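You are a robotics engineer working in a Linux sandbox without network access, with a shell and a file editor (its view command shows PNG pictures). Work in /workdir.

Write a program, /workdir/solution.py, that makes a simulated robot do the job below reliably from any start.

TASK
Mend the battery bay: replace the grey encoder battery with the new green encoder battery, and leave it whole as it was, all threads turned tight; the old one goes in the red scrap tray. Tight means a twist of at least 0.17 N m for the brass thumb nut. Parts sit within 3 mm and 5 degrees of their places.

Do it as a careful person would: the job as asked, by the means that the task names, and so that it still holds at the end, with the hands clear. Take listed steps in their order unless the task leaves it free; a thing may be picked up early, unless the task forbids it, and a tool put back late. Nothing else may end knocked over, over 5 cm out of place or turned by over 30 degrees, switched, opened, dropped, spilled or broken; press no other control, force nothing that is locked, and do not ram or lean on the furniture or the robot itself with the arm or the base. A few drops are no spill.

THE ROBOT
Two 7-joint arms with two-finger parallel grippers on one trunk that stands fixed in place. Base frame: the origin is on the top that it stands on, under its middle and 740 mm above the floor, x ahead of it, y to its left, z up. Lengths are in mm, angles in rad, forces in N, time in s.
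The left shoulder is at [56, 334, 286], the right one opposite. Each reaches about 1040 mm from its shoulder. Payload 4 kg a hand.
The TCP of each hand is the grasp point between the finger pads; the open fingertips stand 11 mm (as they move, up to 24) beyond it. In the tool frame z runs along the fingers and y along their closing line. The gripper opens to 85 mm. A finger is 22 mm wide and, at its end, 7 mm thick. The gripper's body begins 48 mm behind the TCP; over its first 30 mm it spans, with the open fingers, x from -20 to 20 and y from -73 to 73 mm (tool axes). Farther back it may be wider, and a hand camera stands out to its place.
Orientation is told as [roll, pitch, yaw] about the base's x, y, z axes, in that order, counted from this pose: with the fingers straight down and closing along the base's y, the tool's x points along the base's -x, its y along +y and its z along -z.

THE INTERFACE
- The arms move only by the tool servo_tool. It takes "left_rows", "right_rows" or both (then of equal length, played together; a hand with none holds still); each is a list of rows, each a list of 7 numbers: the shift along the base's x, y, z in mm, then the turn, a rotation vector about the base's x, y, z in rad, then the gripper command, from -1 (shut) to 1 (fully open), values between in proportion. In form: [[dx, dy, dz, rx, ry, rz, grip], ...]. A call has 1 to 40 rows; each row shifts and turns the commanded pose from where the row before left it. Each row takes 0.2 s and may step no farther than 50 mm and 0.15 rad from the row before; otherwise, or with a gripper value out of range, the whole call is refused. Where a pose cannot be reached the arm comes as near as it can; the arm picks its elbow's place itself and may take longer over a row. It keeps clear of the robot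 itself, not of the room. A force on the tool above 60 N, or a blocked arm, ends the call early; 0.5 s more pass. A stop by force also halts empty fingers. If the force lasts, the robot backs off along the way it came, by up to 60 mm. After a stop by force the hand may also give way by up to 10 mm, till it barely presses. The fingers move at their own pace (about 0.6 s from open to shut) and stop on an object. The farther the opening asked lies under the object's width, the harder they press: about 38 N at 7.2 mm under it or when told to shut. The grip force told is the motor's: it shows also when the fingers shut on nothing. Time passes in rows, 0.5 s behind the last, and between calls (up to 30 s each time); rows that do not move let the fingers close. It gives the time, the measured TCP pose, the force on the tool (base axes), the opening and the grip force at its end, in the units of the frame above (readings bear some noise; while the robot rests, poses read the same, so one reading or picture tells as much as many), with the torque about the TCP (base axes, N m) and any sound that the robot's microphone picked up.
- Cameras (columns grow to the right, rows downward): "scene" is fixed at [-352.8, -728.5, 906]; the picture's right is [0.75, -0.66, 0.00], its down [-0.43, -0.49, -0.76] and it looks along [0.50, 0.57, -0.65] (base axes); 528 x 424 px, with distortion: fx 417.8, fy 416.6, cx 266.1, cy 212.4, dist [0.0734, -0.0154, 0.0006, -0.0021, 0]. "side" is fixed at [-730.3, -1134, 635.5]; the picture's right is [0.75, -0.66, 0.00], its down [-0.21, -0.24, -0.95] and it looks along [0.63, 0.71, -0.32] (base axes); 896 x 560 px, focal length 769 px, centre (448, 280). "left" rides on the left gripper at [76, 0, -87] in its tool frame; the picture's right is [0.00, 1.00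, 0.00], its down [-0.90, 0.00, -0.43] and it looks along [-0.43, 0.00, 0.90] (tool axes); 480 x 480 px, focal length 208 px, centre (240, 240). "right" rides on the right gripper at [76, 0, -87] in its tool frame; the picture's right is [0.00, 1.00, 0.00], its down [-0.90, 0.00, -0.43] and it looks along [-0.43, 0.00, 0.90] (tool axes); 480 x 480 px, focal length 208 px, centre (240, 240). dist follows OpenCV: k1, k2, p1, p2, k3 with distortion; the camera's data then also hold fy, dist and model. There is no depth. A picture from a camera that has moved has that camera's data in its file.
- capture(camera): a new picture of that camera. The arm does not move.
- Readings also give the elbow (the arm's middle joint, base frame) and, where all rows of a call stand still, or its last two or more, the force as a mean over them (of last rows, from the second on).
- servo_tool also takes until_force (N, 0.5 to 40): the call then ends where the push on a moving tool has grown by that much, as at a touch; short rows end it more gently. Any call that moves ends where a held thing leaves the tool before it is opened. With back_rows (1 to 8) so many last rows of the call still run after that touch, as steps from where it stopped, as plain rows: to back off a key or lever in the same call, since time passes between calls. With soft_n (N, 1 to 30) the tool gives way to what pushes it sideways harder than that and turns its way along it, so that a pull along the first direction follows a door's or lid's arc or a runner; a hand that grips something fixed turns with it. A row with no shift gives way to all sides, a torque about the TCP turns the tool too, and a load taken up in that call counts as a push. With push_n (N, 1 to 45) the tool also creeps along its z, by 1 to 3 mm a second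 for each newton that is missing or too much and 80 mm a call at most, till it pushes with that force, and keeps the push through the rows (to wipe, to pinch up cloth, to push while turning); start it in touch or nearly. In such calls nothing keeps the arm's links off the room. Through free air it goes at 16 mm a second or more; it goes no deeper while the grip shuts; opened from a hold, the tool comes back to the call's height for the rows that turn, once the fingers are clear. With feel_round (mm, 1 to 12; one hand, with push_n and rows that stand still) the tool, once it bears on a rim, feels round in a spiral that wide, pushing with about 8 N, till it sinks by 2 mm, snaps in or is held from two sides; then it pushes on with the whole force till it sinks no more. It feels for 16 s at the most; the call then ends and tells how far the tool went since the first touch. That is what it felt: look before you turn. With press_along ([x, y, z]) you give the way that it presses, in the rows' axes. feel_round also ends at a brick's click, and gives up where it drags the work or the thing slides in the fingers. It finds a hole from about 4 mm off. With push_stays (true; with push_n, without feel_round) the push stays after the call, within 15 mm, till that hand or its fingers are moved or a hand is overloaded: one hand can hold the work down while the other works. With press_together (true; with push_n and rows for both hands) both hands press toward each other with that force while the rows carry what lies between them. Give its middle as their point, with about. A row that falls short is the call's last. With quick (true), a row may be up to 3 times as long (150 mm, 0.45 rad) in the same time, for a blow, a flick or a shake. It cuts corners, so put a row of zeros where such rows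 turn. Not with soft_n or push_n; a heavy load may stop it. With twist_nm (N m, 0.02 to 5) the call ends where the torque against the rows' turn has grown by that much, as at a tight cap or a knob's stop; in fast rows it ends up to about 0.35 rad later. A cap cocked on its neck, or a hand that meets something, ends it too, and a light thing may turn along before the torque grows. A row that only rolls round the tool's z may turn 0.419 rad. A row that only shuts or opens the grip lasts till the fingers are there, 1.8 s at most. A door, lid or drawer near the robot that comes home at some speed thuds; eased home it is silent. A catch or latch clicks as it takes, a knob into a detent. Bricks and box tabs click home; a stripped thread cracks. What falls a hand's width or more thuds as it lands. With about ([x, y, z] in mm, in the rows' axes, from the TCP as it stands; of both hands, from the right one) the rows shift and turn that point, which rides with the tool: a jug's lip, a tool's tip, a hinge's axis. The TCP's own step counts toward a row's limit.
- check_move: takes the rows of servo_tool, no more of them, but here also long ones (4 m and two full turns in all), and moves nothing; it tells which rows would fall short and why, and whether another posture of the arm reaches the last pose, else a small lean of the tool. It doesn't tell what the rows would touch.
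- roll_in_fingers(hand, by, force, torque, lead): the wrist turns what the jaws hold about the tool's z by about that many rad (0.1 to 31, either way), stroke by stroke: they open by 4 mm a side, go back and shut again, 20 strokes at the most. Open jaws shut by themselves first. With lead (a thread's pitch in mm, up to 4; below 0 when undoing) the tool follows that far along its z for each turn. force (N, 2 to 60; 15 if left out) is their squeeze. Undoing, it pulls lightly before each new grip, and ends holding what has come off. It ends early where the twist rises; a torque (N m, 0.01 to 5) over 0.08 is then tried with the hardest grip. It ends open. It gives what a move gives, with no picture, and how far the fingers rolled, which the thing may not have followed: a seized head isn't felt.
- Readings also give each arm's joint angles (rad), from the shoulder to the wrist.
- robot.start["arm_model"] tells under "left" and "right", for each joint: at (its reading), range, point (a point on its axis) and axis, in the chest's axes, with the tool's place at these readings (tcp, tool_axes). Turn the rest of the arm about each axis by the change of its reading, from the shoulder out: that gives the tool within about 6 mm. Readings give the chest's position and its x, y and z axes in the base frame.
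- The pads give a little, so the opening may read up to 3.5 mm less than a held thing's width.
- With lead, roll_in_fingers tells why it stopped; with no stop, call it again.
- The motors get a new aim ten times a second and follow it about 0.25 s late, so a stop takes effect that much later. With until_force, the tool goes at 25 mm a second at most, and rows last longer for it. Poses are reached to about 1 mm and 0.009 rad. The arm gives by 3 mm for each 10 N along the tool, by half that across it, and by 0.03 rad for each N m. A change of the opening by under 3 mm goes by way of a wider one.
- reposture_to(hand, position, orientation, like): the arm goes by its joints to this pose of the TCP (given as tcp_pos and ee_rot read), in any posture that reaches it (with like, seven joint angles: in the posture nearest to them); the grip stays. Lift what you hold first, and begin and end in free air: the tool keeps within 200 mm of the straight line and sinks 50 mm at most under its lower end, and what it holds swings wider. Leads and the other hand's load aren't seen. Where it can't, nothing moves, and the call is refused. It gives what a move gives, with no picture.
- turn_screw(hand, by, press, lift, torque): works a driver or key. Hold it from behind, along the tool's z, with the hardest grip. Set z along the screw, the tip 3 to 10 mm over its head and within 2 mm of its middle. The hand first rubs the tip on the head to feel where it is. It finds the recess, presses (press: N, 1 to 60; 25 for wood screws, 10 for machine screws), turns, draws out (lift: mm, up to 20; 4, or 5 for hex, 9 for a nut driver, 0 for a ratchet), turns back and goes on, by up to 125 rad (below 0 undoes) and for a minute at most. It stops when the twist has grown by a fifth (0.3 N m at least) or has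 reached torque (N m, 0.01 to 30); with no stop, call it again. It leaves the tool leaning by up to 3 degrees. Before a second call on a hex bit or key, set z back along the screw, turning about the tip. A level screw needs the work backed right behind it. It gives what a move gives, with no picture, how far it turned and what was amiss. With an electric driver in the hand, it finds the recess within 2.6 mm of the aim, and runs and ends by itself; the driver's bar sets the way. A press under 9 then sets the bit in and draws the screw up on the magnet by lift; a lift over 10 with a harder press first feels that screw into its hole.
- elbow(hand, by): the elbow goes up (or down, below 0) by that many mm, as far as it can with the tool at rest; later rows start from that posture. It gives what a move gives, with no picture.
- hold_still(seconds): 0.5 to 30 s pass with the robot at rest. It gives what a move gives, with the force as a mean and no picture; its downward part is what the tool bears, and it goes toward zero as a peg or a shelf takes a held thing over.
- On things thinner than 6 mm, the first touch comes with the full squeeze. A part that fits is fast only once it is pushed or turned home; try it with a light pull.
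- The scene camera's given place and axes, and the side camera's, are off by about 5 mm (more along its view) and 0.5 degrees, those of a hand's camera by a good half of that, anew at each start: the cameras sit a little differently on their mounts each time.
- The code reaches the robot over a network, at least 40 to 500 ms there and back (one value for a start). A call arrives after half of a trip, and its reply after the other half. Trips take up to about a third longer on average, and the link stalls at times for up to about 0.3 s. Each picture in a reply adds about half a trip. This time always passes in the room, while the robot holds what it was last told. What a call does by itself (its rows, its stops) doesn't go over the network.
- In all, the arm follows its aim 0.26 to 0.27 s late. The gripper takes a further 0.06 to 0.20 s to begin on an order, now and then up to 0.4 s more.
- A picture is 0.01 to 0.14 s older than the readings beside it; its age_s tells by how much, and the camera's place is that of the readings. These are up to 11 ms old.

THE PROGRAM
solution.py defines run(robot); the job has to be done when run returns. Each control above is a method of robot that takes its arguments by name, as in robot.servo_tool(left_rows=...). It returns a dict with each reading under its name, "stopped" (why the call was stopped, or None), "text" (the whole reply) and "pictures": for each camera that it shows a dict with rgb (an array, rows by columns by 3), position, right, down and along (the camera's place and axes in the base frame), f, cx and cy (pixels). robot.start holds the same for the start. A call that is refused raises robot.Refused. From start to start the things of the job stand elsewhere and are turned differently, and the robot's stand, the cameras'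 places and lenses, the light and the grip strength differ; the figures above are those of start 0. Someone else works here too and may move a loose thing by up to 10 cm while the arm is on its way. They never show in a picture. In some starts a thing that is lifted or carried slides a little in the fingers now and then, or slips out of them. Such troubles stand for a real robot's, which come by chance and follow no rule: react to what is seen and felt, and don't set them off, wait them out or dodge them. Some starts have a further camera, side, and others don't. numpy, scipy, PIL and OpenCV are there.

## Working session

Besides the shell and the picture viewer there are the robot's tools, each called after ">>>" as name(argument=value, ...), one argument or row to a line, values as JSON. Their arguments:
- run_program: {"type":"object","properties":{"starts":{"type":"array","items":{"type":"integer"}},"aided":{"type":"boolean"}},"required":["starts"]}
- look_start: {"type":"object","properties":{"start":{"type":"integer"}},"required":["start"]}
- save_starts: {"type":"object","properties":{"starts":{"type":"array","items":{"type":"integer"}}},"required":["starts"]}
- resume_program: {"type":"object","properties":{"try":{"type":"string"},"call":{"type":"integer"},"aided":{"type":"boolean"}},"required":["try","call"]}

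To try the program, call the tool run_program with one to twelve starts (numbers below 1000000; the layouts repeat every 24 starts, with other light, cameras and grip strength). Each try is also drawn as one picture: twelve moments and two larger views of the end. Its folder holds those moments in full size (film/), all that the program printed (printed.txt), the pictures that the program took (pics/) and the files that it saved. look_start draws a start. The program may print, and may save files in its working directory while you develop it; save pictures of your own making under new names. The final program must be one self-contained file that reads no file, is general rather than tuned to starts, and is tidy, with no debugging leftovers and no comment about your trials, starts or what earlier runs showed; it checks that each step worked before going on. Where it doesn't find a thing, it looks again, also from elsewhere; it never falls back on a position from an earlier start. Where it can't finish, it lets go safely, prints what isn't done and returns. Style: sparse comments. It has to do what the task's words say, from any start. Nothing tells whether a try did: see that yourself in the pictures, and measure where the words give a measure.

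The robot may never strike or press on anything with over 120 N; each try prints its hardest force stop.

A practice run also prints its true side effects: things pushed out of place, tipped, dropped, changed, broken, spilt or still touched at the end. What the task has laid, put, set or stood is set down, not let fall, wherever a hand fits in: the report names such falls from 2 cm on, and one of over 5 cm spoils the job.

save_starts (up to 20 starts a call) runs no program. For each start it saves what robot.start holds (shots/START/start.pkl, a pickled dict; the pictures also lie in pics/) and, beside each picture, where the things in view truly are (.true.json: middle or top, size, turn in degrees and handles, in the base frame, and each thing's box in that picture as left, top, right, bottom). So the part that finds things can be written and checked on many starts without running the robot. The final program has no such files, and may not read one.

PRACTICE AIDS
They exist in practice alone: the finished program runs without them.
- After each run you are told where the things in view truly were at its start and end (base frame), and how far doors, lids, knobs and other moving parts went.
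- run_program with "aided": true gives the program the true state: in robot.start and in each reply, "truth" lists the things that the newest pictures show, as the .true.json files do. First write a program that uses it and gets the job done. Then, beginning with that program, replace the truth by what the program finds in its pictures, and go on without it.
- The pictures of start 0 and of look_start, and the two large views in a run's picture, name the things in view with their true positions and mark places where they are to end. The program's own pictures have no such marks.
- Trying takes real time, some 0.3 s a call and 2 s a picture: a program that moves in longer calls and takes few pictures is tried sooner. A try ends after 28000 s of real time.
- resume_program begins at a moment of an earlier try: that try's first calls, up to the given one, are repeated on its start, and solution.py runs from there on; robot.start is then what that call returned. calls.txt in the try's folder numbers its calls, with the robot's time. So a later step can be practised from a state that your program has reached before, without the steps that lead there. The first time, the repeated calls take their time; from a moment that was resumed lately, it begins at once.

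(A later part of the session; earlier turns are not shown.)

>>> run_program(
  starts=[82,83,84,85,86,87,88,89,90,91,92,93],
)

```text
start 82: the program ran to its end; ended at 1205 s after 495 calls; force stops 0; side effects: none; picture: runs/038_start82/film.png
truly, at the start (base frame, mm): battery cover middle [115.0, 0.0, 87.0], turned -90.0 degrees; green encoder battery middle [129.0, -183.0, 13.0], turned 0.0 degrees; brass thumb nut middle [115.0, 56.0, 90.0], turned -90.0 degrees; brass thumb nut middle [115.0, -56.0, 90.0], turned -90.0 degrees; grey encoder battery middle [115.0, 0.0, 63.0], turned -90.0 degrees; red scrap tray top [15.0, 188.0, 4.0], turned -91.0 degrees; gripper leaflet middle [214.0, -690.0, 133.0], turned -90.0 degrees; carton leaflet middle [234.0, 910.0, 133.0], turned -90.0 degrees; red tape gun middle [-86.0, 644.0, 29.0], turned 10.0 degrees
truly, at the end (base frame, mm): battery cover middle [114.0, -1.0, 86.0], turned -90.0 degrees; green encoder battery middle [115.0, 0.0, 63.0], turned -91.0 degrees; brass thumb nut middle [115.0, 56.0, 90.0], turned -139.0 degrees; brass thumb nut middle [115.0, -56.0, 90.0], turned -25.0 degrees; grey encoder battery middle [18.0, 189.0, 17.0], turned -92.0 degrees; red scrap tray top [15.0, 188.0, 4.0], turned -91.0 degrees; gripper leaflet middle [214.0, -690.0, 133.0], turned -90.0 degrees; carton leaflet middle [234.0, 910.0, 133.0], turned -90.0 degrees; red tape gun middle [-86.0, 644.0, 29.0], turned 10.0 degrees
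Setback: the cover did not go in and needs a new grip
The battery bay is mended.

start 83: the program ran to its end; ended at 1595 s after 707 calls; force stops 0; side effects: none; picture: runs/038_start83/film.png
truly, at the start (base frame, mm): battery cover middle [115.0, 0.0, 87.0], turned -90.0 degrees; green encoder battery middle [42.0, -136.0, 13.0], turned -105.0 degrees; brass thumb nut middle [115.0, 56.0, 90.0], turned -90.0 degrees; brass thumb nut middle [115.0, -56.0, 90.0], turned -90.0 degrees; grey encoder battery middle [115.0, 0.0, 63.0], turned -90.0 degrees; red scrap tray top [31.0, 165.0, 4.0], turned -61.0 degrees; gripper leaflet middle [214.0, -690.0, 133.0], turned -90.0 degrees; carton leaflet middle [234.0, 910.0, 133.0], turned -90.0 degrees; red tape gun middle [-86.0, 644.0, 29.0], turned 10.0 degrees
truly, at the end (base frame, mm): battery cover middle [116.0, 1.0, 86.0], turned -90.0 degrees; green encoder battery middle [115.0, 0.0, 63.0], turned -90.0 degrees; brass thumb nut middle [115.0, 56.0, 90.0], turned 162.0 degrees; brass thumb nut middle [115.0, -56.0, 90.0], turned 156.0 degrees; grey encoder battery middle [32.0, 164.0, 17.0], turned -91.0 degrees; red scrap tray top [31.0, 165.0, 4.0], turned -61.0 degrees; gripper leaflet middle [214.0, -690.0, 133.0], turned -90.0 degrees; carton leaflet middle [234.0, 910.0, 133.0], turned -90.0 degrees; red tape gun middle [-86.0, 644.0, 29.0], turned 10.0 degrees
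Setback: the left thumb nut slipped out of the fingers
Setback: the fingers met something on their way down
Setback: the fingers met something on their way down
Setback: the left thumb nut slipped out of the fingers
Setback: the left thumb nut is not where it was
The battery bay is mended.

start 84: the program ran to its end; ended at 1246 s after 532 calls; force stops 0; side effects: none; picture: runs/038_start84/film.png
truly, at the start (base frame, mm): battery cover middle [115.0, 0.0, 87.0], turned -90.0 degrees; green encoder battery middle [168.0, -117.0, 13.0], turned 9.0 degrees; brass thumb nut middle [115.0, 56.0, 90.0], turned -90.0 degrees; brass thumb nut middle [115.0, -56.0, 90.0], turned -90.0 degrees; grey encoder battery middle [115.0, 0.0, 63.0], turned -90.0 degrees; red scrap tray top [84.0, 177.0, 4.0], turned -117.0 degrees; gripper leaflet middle [214.0, -690.0, 133.0], turned -90.0 degrees; carton leaflet middle [234.0, 910.0, 133.0], turned -90.0 degrees; red tape gun middle [-86.0, 644.0, 29.0], turned 10.0 degrees
truly, at the end (base frame, mm): battery cover middle [115.0, 1.0, 86.0], turned -90.0 degrees; green encoder battery middle [115.0, 0.0, 63.0], turned -90.0 degrees; brass thumb nut middle [115.0, 56.0, 90.0], turned -24.0 degrees; brass thumb nut middle [115.0, -56.0, 90.0], turned 39.0 degrees; grey encoder battery middle [84.0, 179.0, 17.0], turned -87.0 degrees; red scrap tray top [84.0, 178.0, 4.0], turned -117.0 degrees; gripper leaflet middle [214.0, -690.0, 133.0], turned -90.0 degrees; carton leaflet middle [234.0, 910.0, 133.0], turned -90.0 degrees; red tape gun middle [-86.0, 644.0, 29.0], turned 10.0 degrees
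Setback: the cover slipped out of the fingers
The battery bay is mended.

start 85: the program ran to its end; ended at 1324 s after 517 calls; force stops 0; side effects: none; picture: runs/038_start85/film.png
truly, at the start (base frame, mm): battery cover middle [115.0, 0.0, 87.0], turned -90.0 degrees; green encoder battery middle [175.0, -216.0, 13.0], turned -165.0 degrees; brass thumb nut middle [115.0, 56.0, 90.0], turned -90.0 degrees; brass thumb nut middle [115.0, -56.0, 90.0], turned -90.0 degrees; grey encoder battery middle [115.0, 0.0, 63.0], turned -90.0 degrees; red scrap tray top [71.0, 188.0, 4.0], turned -70.0 degrees; gripper leaflet middle [214.0, -690.0, 133.0], turned -90.0 degrees; carton leaflet middle [234.0, 910.0, 133.0], turned -90.0 degrees; red tape gun middle [-86.0, 644.0, 29.0], turned 10.0 degrees
truly, at the end (base frame, mm): battery cover middle [115.0, 1.0, 86.0], turned -90.0 degrees; brass thumb nut middle [115.0, 56.0, 90.0], turned -24.0 degrees; brass thumb nut middle [115.0, -56.0, 90.0], turned -26.0 degrees; grey encoder battery middle [69.0, 186.0, 17.0], turned -99.0 degrees; red scrap tray top [71.0, 188.0, 4.0], turned -70.0 degrees; gripper leaflet middle [214.0, -690.0, 133.0], turned -90.0 degrees; carton leaflet middle [234.0, 910.0, 133.0], turned -90.0 degrees; red tape gun middle [-86.0, 644.0, 29.0], turned 10.0 degrees
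Setback: the green battery is not where it was
The battery bay is mended.

start 86: the program ran to its end; ended at 1109 s after 531 calls; force stops 0; side effects: none; picture: runs/038_start86/film.png
truly, at the start (base frame, mm): battery cover middle [115.0, 0.0, 87.0], turned -90.0 degrees; green encoder battery middle [3.0, -142.0, 13.0], turned 12.0 degrees; brass thumb nut middle [115.0, 56.0, 90.0], turned -90.0 degrees; brass thumb nut middle [115.0, -56.0, 90.0], turned -90.0 degrees; grey encoder battery middle [115.0, 0.0, 63.0], turned -90.0 degrees; red scrap tray top [26.0, 143.0, 4.0], turned -78.0 degrees; gripper leaflet middle [214.0, -690.0, 133.0], turned -90.0 degrees; carton leaflet middle [234.0, 910.0, 133.0], turned -90.0 degrees; red tape gun middle [-86.0, 644.0, 29.0], turned 10.0 degrees
truly, at the end (base frame, mm): battery cover middle [114.0, 0.0, 86.0], turned -90.0 degrees; green encoder battery middle [115.0, 0.0, 63.0], turned -90.0 degrees; brass thumb nut middle [115.0, 56.0, 90.0], turned -28.0 degrees; brass thumb nut middle [115.0, -56.0, 90.0], turned 41.0 degrees; grey encoder battery middle [27.0, 142.0, 17.0], turned -78.0 degrees; red scrap tray top [26.0, 143.0, 4.0], turned -78.0 degrees; gripper leaflet middle [214.0, -690.0, 133.0], turned -90.0 degrees; carton leaflet middle [234.0, 910.0, 133.0], turned -90.0 degrees
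The battery bay is mended.

start 87: the program ran to its end; ended at 1146 s after 515 calls; force stops 0; side effects: none; picture: runs/038_start87/film.png
truly, at the start (base frame, mm): battery cover middle [165.0, 0.0, 87.0], turned -90.0 degrees; green encoder battery middle [80.0, -93.0, 13.0], turned -160.0 degrees; brass thumb nut middle [165.0, 56.0, 90.0], turned -90.0 degrees; brass thumb nut middle [165.0, -56.0, 90.0], turned -90.0 degrees; grey encoder battery middle [165.0, 0.0, 63.0], turned -90.0 degrees; red scrap tray top [61.0, 199.0, 4.0], turned -78.0 degrees; gripper leaflet middle [264.0, -690.0, 133.0], turned -90.0 degrees; battery leaflet middle [304.0, 42.0, 128.0], turned -97.0 degrees; jaw sensor middle [55.0, -540.0, 14.0], turned -90.0 degrees; blue air fitting middle [60.0, -470.0, 13.0], turned -90.0 degrees; spacer bush middle [-15.0, -540.0, 8.0], turned -180.0 degrees; knurled nut middle [-10.0, -470.0, 8.0], turned -90.0 degrees; scrap tray middle [61.0, 199.0, 13.0], turned -78.0 degrees; sliding jaw middle [-85.0, -543.0, 19.0], turned 90.0 degrees; gripper finger middle [-85.0, -471.0, 26.0], turned 90.0 degrees
truly, at the end (base frame, mm): battery cover middle [165.0, 1.0, 86.0], turned -90.0 degrees; green encoder battery middle [165.0, 0.0, 63.0], turned -90.0 degrees; brass thumb nut middle [165.0, 56.0, 90.0], turned 177.0 degrees; brass thumb nut middle [165.0, -56.0, 90.0], turned -25.0 degrees; grey encoder battery middle [63.0, 202.0, 17.0], turned 42.0 degrees; red scrap tray top [61.0, 199.0, 4.0], turned -78.0 degrees; gripper leaflet middle [264.0, -690.0, 133.0], turned -90.0 degrees; carton leaflet middle [284.0, 910.0, 133.0], turned -90.0 degrees; red tape gun middle [-36.0, 644.0, 29.0],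 turned 10.0 degrees; brown carton back top flap middle [4.0, 870.0, 11.0], turned to 0.0 degrees (shut 90.0, open 0.0); jaw sensor middle [55.0, -540.0, 14.0], turned -90.0 degrees
truly, parts that move: brown carton back top flap turns from 90 (shut) to 0 (open) degrees: 0 at the start, 0 to 0 on the way, 0 at the end
Setback: the left thumb nut is not where it was
Setback: the left thumb nut is not where it was
The battery bay is mended.

start 88: the program ran to its end; ended at 1120 s after 498 calls; force stops 0; side effects: none; picture: runs/038_start88/film.png
truly, at the start (base frame, mm): battery cover middle [115.0, 0.0, 87.0], turned -90.0 degrees; green encoder battery middle [71.0, -117.0, 13.0], turned 79.0 degrees; brass thumb nut middle [115.0, 56.0, 90.0], turned -90.0 degrees; brass thumb nut middle [115.0, -56.0, 90.0], turned -90.0 degrees; grey encoder battery middle [115.0, 0.0, 63.0], turned -90.0 degrees; red scrap tray top [49.0, 178.0, 4.0], turned -115.0 degrees; gripper leaflet middle [214.0, -690.0, 133.0], turned -90.0 degrees; carton leaflet middle [234.0, 910.0, 133.0], turned -90.0 degrees; red tape gun middle [-86.0, 644.0, 29.0], turned 10.0 degrees
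truly, at the end (base frame, mm): battery cover middle [114.0, 0.0, 86.0], turned -90.0 degrees; green encoder battery middle [115.0, 0.0, 63.0], turned -90.0 degrees; brass thumb nut middle [115.0, 56.0, 90.0], turned 42.0 degrees; brass thumb nut middle [115.0, -56.0, 90.0], turned 131.0 degrees; grey encoder battery middle [49.0, 177.0, 17.0], turned -86.0 degrees; red scrap tray top [49.0, 178.0, 4.0], turned -115.0 degrees; gripper leaflet middle [214.0, -690.0, 133.0], turned -90.0 degrees; carton leaflet middle [234.0, 910.0, 133.0], turned -90.0 degrees; red tape gun middle [-86.0, 644.0, 29.0], turned 10.0 degrees
The battery bay is mended.

start 89: the program ran to its end; ended at 1142 s after 471 calls; force stops 0; side effects: none; picture: runs/038_start89/film.png
truly, at the start (base frame, mm): battery cover middle [115.0, 0.0, 87.0], turned -90.0 degrees; green encoder battery middle [122.0, -191.0, 13.0], turned -116.0 degrees; brass thumb nut middle [115.0, 56.0, 90.0], turned -90.0 degrees; brass thumb nut middle [115.0, -56.0, 90.0], turned -90.0 degrees; grey encoder battery middle [115.0, 0.0, 63.0], turned -90.0 degrees; red scrap tray top [28.0, 183.0, 4.0], turned -108.0 degrees; gripper leaflet middle [214.0, -690.0, 133.0], turned -90.0 degrees; carton leaflet middle [234.0, 910.0, 133.0], turned -90.0 degrees; red tape gun middle [-86.0, 644.0, 29.0], turned 10.0 degrees
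truly, at the end (base frame, mm): battery cover middle [115.0, 1.0, 86.0], turned -89.0 degrees; green encoder battery middle [115.0, 0.0, 63.0], turned -90.0 degrees; brass thumb nut middle [115.0, 56.0, 90.0], turned -22.0 degrees; brass thumb nut middle [115.0, -56.0, 90.0], turned -23.0 degrees; grey encoder battery middle [30.0, 180.0, 17.0], turned -78.0 degrees; red scrap tray top [28.0, 183.0, 4.0], turned -108.0 degrees; gripper leaflet middle [214.0, -690.0, 133.0], turned -90.0 degrees; carton leaflet middle [234.0, 910.0, 133.0], turned -90.0 degrees; red tape gun middle [-86.0, 644.0, 29.0], turned 10.0 degrees
The battery bay is mended.

start 90: the program ran to its end; ended at 1084 s after 461 calls; force stops 0; side effects: none; picture: runs/038_start90/film.png
truly, at the start (base frame, mm): battery cover middle [165.0, 0.0, 87.0], turned -90.0 degrees; green encoder battery middle [109.0, -195.0, 13.0], turned 143.0 degrees; brass thumb nut middle [165.0, 56.0, 90.0], turned -90.0 degrees; brass thumb nut middle [165.0, -56.0, 90.0], turned -90.0 degrees; grey encoder battery middle [165.0, 0.0, 63.0], turned -90.0 degrees; red scrap tray top [113.0, 171.0, 4.0], turned -101.0 degrees; battery leaflet middle [315.0, -90.0, 128.0], turned -93.0 degrees; red tape gun middle [-36.0, 644.0, 29.0], turned 10.0 degrees; carton leaflet middle [284.0, 910.0, 133.0], turned -90.0 degrees
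truly, at the end (base frame, mm): battery cover middle [165.0, 0.0, 86.0], turned -89.0 degrees; green encoder battery middle [165.0, 0.0, 63.0], turned -90.0 degrees; brass thumb nut middle [165.0, 56.0, 90.0], turned -46.0 degrees; brass thumb nut middle [165.0, -56.0, 90.0], turned 133.0 degrees; grey encoder battery middle [113.0, 171.0, 17.0], turned -101.0 degrees; red scrap tray top [113.0, 171.0, 4.0], turned -101.0 degrees; gripper leaflet middle [263.0, -690.0, 133.0], turned -90.0 degrees; carton leaflet middle [284.0, 910.0, 133.0], turned -90.0 degrees; red tape gun middle [-36.0, 644.0, 29.0], turned 10.0 degrees; jaw sensor middle [55.0, -540.0, 14.0], turned -90.0 degrees
The battery bay is mended.

start 91: the program ran to its end; ended at 1218 s after 555 calls; force stops 0; side effects: none; picture: runs/038_start91/film.png
truly, at the start (base frame, mm): battery cover middle [165.0, 0.0, 87.0], turned -90.0 degrees; green encoder battery middle [112.0, -187.0, 13.0], turned -163.0 degrees; brass thumb nut middle [165.0, 56.0, 90.0], turned -90.0 degrees; brass thumb nut middle [165.0, -56.0, 90.0], turned -90.0 degrees; grey encoder battery middle [165.0, 0.0, 63.0], turned -90.0 degrees; red scrap tray top [61.0, 150.0, 4.0], turned -85.0 degrees; gripper leaflet middle [264.0, -690.0, 133.0], turned -90.0 degrees; jaw sensor middle [55.0, -540.0, 14.0], turned -90.0 degrees; blue air fitting middle [60.0, -470.0, 13.0], turned -90.0 degrees; red tape gun middle [-36.0, 644.0, 29.0], turned 10.0 degrees; spacer bush middle [-15.0, -540.0, 8.0], turned -180.0 degrees; knurled nut middle [-10.0, -470.0, 8.0], turned -90.0 degrees; carton leaflet middle [284.0, 910.0, 133.0], turned -90.0 degrees; sliding jaw middle [-85.0, -543.0, 19.0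], turned 90.0 degrees; gripper finger middle [-85.0, -471.0, 26.0], turned 90.0 degrees
truly, at the end (base frame, mm): battery cover middle [165.0, 0.0, 86.0], turned -89.0 degrees; green encoder battery middle [165.0, 0.0, 63.0], turned -90.0 degrees; brass thumb nut middle [165.0, 56.0, 90.0], turned 61.0 degrees; brass thumb nut middle [165.0, -56.0, 90.0], turned -7.0 degrees; grey encoder battery middle [61.0, 152.0, 17.0], turned -85.0 degrees; red scrap tray top [61.0, 150.0, 4.0], turned -85.0 degrees; gripper leaflet middle [264.0, -690.0, 133.0], turned -90.0 degrees; carton leaflet middle [284.0, 910.0, 133.0], turned -90.0 degrees; red tape gun middle [-36.0, 644.0, 29.0], turned 10.0 degrees; brown carton back top flap middle [4.0, 870.0, 11.0], turned to 0.0 degrees (shut 90.0, open 0.0); jaw sensor middle [55.0, -540.0, 14.0], turned -90.0 degrees
truly, parts that move: brown carton back top flap turns from 90 (shut) to 0 (open) degrees: 0 at the start, 0 to 0 on the way, 0 at the end
Setback: the cover slipped out of the fingers
Setback: the cover slipped out of the fingers
The battery bay is mended.

start 92: the program ran to its end; ended at 1272 s after 518 calls; force stops 0; side effects: none; picture: runs/038_start92/film.png
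truly, at the start (base frame, mm): battery cover middle [115.0, 0.0, 87.0], turned -90.0 degrees; green encoder battery middle [62.0, -137.0, 13.0], turned -7.0 degrees; brass thumb nut middle [115.0, 56.0, 90.0], turned -90.0 degrees; brass thumb nut middle [115.0, -56.0, 90.0], turned -90.0 degrees; grey encoder battery middle [115.0, 0.0, 63.0], turned -90.0 degrees; red scrap tray top [28.0, 147.0, 4.0], turned -59.0 degrees; gripper leaflet middle [214.0, -690.0, 133.0], turned -90.0 degrees; carton leaflet middle [234.0, 910.0, 133.0], turned -90.0 degrees; red tape gun middle [-86.0, 644.0, 29.0], turned 10.0 degrees
truly, at the end (base frame, mm): battery cover middle [115.0, 1.0, 86.0], turned -90.0 degrees; green encoder battery middle [115.0, 0.0, 63.0], turned -90.0 degrees; brass thumb nut middle [115.0, 56.0, 90.0], turned -47.0 degrees; brass thumb nut middle [115.0, -56.0, 90.0], turned -2.0 degrees; grey encoder battery middle [30.0, 148.0, 17.0], turned -88.0 degrees; red scrap tray top [28.0, 147.0, 4.0], turned -59.0 degrees; gripper leaflet middle [214.0, -690.0, 133.0], turned -90.0 degrees; carton leaflet middle [234.0, 910.0, 133.0], turned -90.0 degrees; red tape gun middle [-86.0, 644.0, 29.0], turned 10.0 degrees
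Setback: the left thumb nut slipped out of the fingers
The battery bay is mended.

start 93: the program ran to its end; ended at 1169 s after 476 calls; force stops 0; side effects: none; picture: runs/038_start93/film.png
truly, at the start (base frame, mm): battery cover middle [115.0, 0.0, 87.0], turned -90.0 degrees; green encoder battery middle [189.0, -48.0, 13.0], turned -89.0 degrees; brass thumb nut middle [115.0, 56.0, 90.0], turned -90.0 degrees; brass thumb nut middle [115.0, -56.0, 90.0], turned -90.0 degrees; grey encoder battery middle [115.0, 0.0, 63.0], turned -90.0 degrees; red scrap tray top [60.0, 178.0, 4.0], turned -114.0 degrees; gripper leaflet middle [214.0, -690.0, 133.0], turned -90.0 degrees; carton leaflet middle [234.0, 910.0, 133.0], turned -90.0 degrees; red tape gun middle [-86.0, 644.0, 29.0], turned 10.0 degrees
truly, at the end (base frame, mm): battery cover middle [115.0, 0.0, 86.0], turned -90.0 degrees; green encoder battery middle [115.0, 0.0, 63.0], turned -90.0 degrees; brass thumb nut middle [115.0, 56.0, 90.0], turned -19.0 degrees; brass thumb nut middle [115.0, -56.0, 90.0], turned -23.0 degrees; grey encoder battery middle [62.0, 175.0, 17.0], turned -84.0 degrees; red scrap tray top [60.0, 178.0, 4.0], turned -114.0 degrees; gripper leaflet middle [214.0, -690.0, 133.0], turned -90.0 degrees; carton leaflet middle [234.0, 910.0, 133.0], turned -90.0 degrees; red tape gun middle [-86.0, 644.0, 29.0], turned 10.0 degrees
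The battery bay is mended.
```

View /workdir/runs/038_start85/film.png

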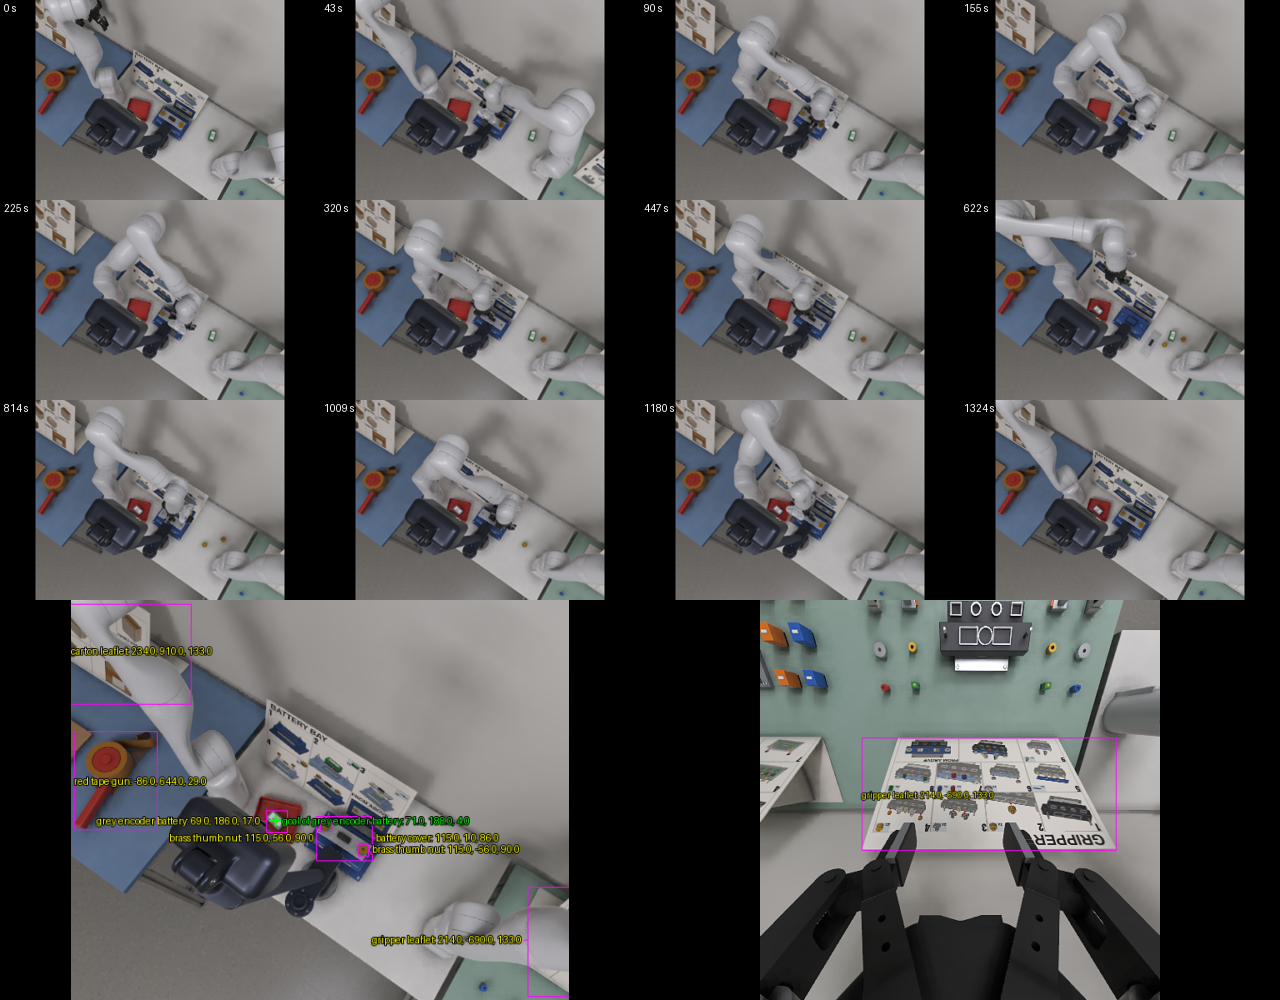

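View /workdir/runs/038_start83/film.png

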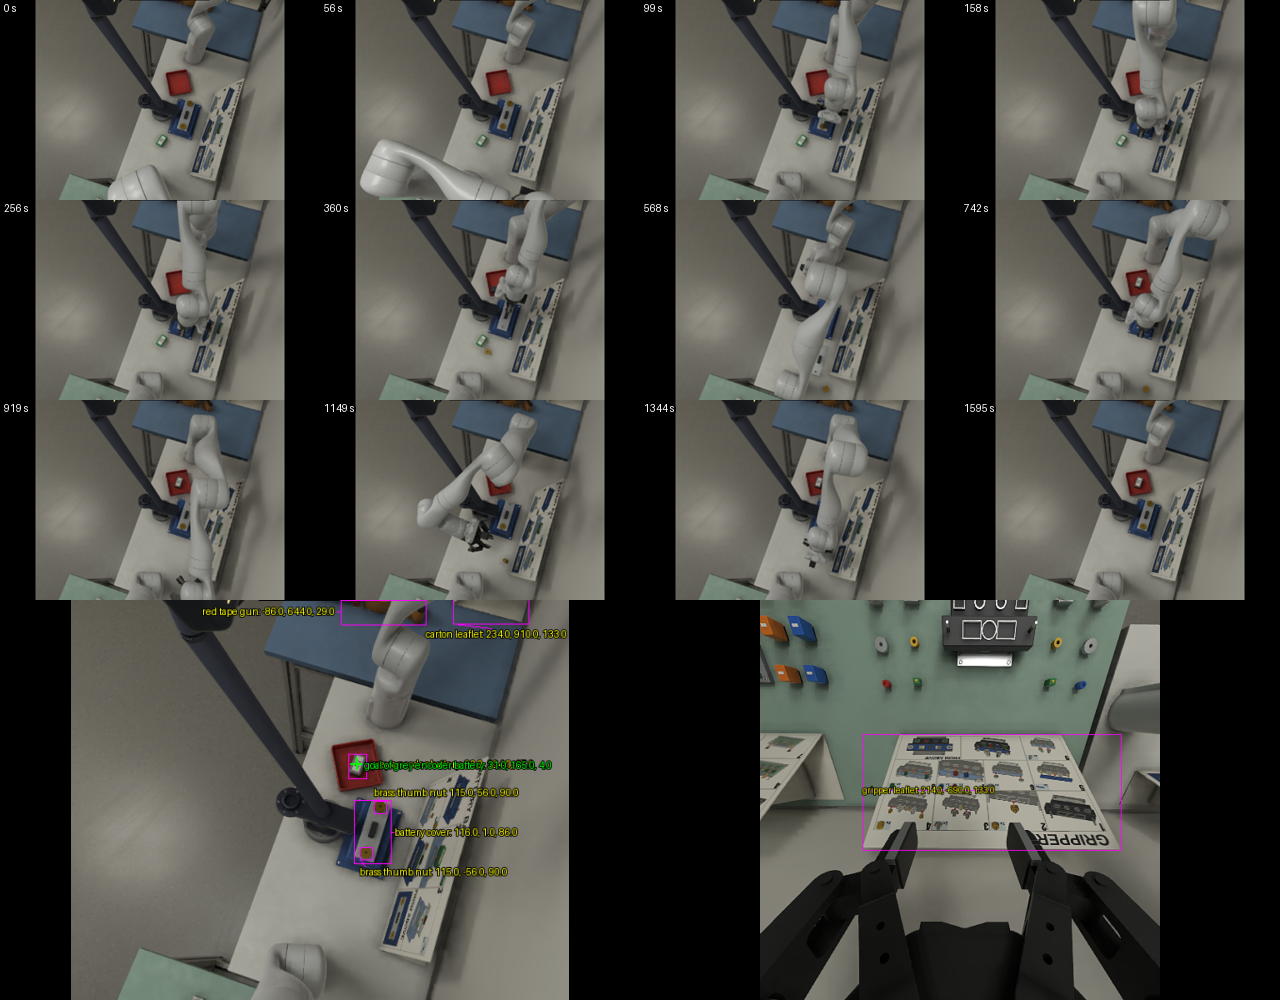

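```bash
cd /workdir; mkdir -p dev/old7; cp dev/p?_*.py dev/old7/; cp solution.py dev/old7/solution.py; ls runs/038_start85 runs/038_start85/pics | head -80; tail -30 runs/038_start85/calls.txt | cut -c1-260
```

```text
runs/038_start85:
calls.txt
film
film.png
pics
printed.txt
solution.py

runs/038_start85/pics:
000_left.json
000_left.png
000_right.json
000_right.png
000_scene.json
000_scene.png
000_side.json
000_side.png
011_right.json
011_right.png
013_right.json
013_right.png
016_right.json
016_right.png
019_right.json
019_right.png
021_right.json
021_right.png
036_left.json
036_left.png
039_left.json
039_left.png
041_left.json
041_left.png
044_left.json
044_left.png
046_left.json
046_left.png
136_left.json
136_left.png
142_left.json
142_left.png
224_left.json
224_left.png
229_left.json
229_left.png
243_left.json
243_left.png
248_left.json
248_left.png
266_right.json
266_right.png
272_right.json
272_right.png
285_left.json
285_left.png
287_left.json
287_left.png
293_left.json
293_left.png
296_left.json
296_left.png
307_left.json
307_left.png
313_left.json
313_left.png
318_left.json
318_left.png
320_left.json
320_left.png
339_left.json
339_left.png
343_left.json
343_left.png
346_left.json
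346_left.png
361_left.json
361_left.png
366_left.json
366_left.png
368_left.json
488 1264.9 s servo_tool
489 1266.1 s servo_tool
490 1268.3 s servo_tool
491 1269.9 s servo_tool
492 1271.1 s servo_tool
493 1272.5 s servo_tool
494 1276.3 s servo_tool
495 1277.5 s servo_tool
496 1279.1 s servo_tool
497 1279.6 s capture
498 1283.3 s reposture_to
499 1284.7 s servo_tool
500 1285.2 s capture
501 1287.3 s servo_tool
502 1287.8 s capture
503 1289.8 s servo_tool
504 1290.3 s capture
505 1293.1 s servo_tool
506 1295.9 s servo_tool
507 1297.2 s servo_tool
508 1297.7 s capture
509 1299.9 s servo_tool
510 1305.7 s reposture_to
511 1306.1 s capture
512 1308.4 s servo_tool
513 1308.9 s capture
514 1312.7 s servo_tool
515 1317.1 s reposture_to
516 1320.7 s reposture_to
517 1323.3 s reposture_to
```

```bash
cd /workdir; python3 - <<'E'
from PIL import Image, ImageDraw
import glob
fs=[f for f in sorted(glob.glob('runs/038_start85/pics/*.png')) if 300<=int(f.split('/')[-1][:3])<=370 or int(f.split('/')[-1][:3])>=495][:16]
W=Image.new('RGB',(4*360,4*360))
for i,f in enumerate(fs):
    im=Image.open(f).convert('RGB').resize((360,360)); ImageDraw.Draw(im).text((4,4),f.split('/')[-1],fill=(255,255,0)); W.paste(im,((i%4)*360,(i//4)*360))
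W.save('dev/chk85.png')
E
```

```text
(no output)
```

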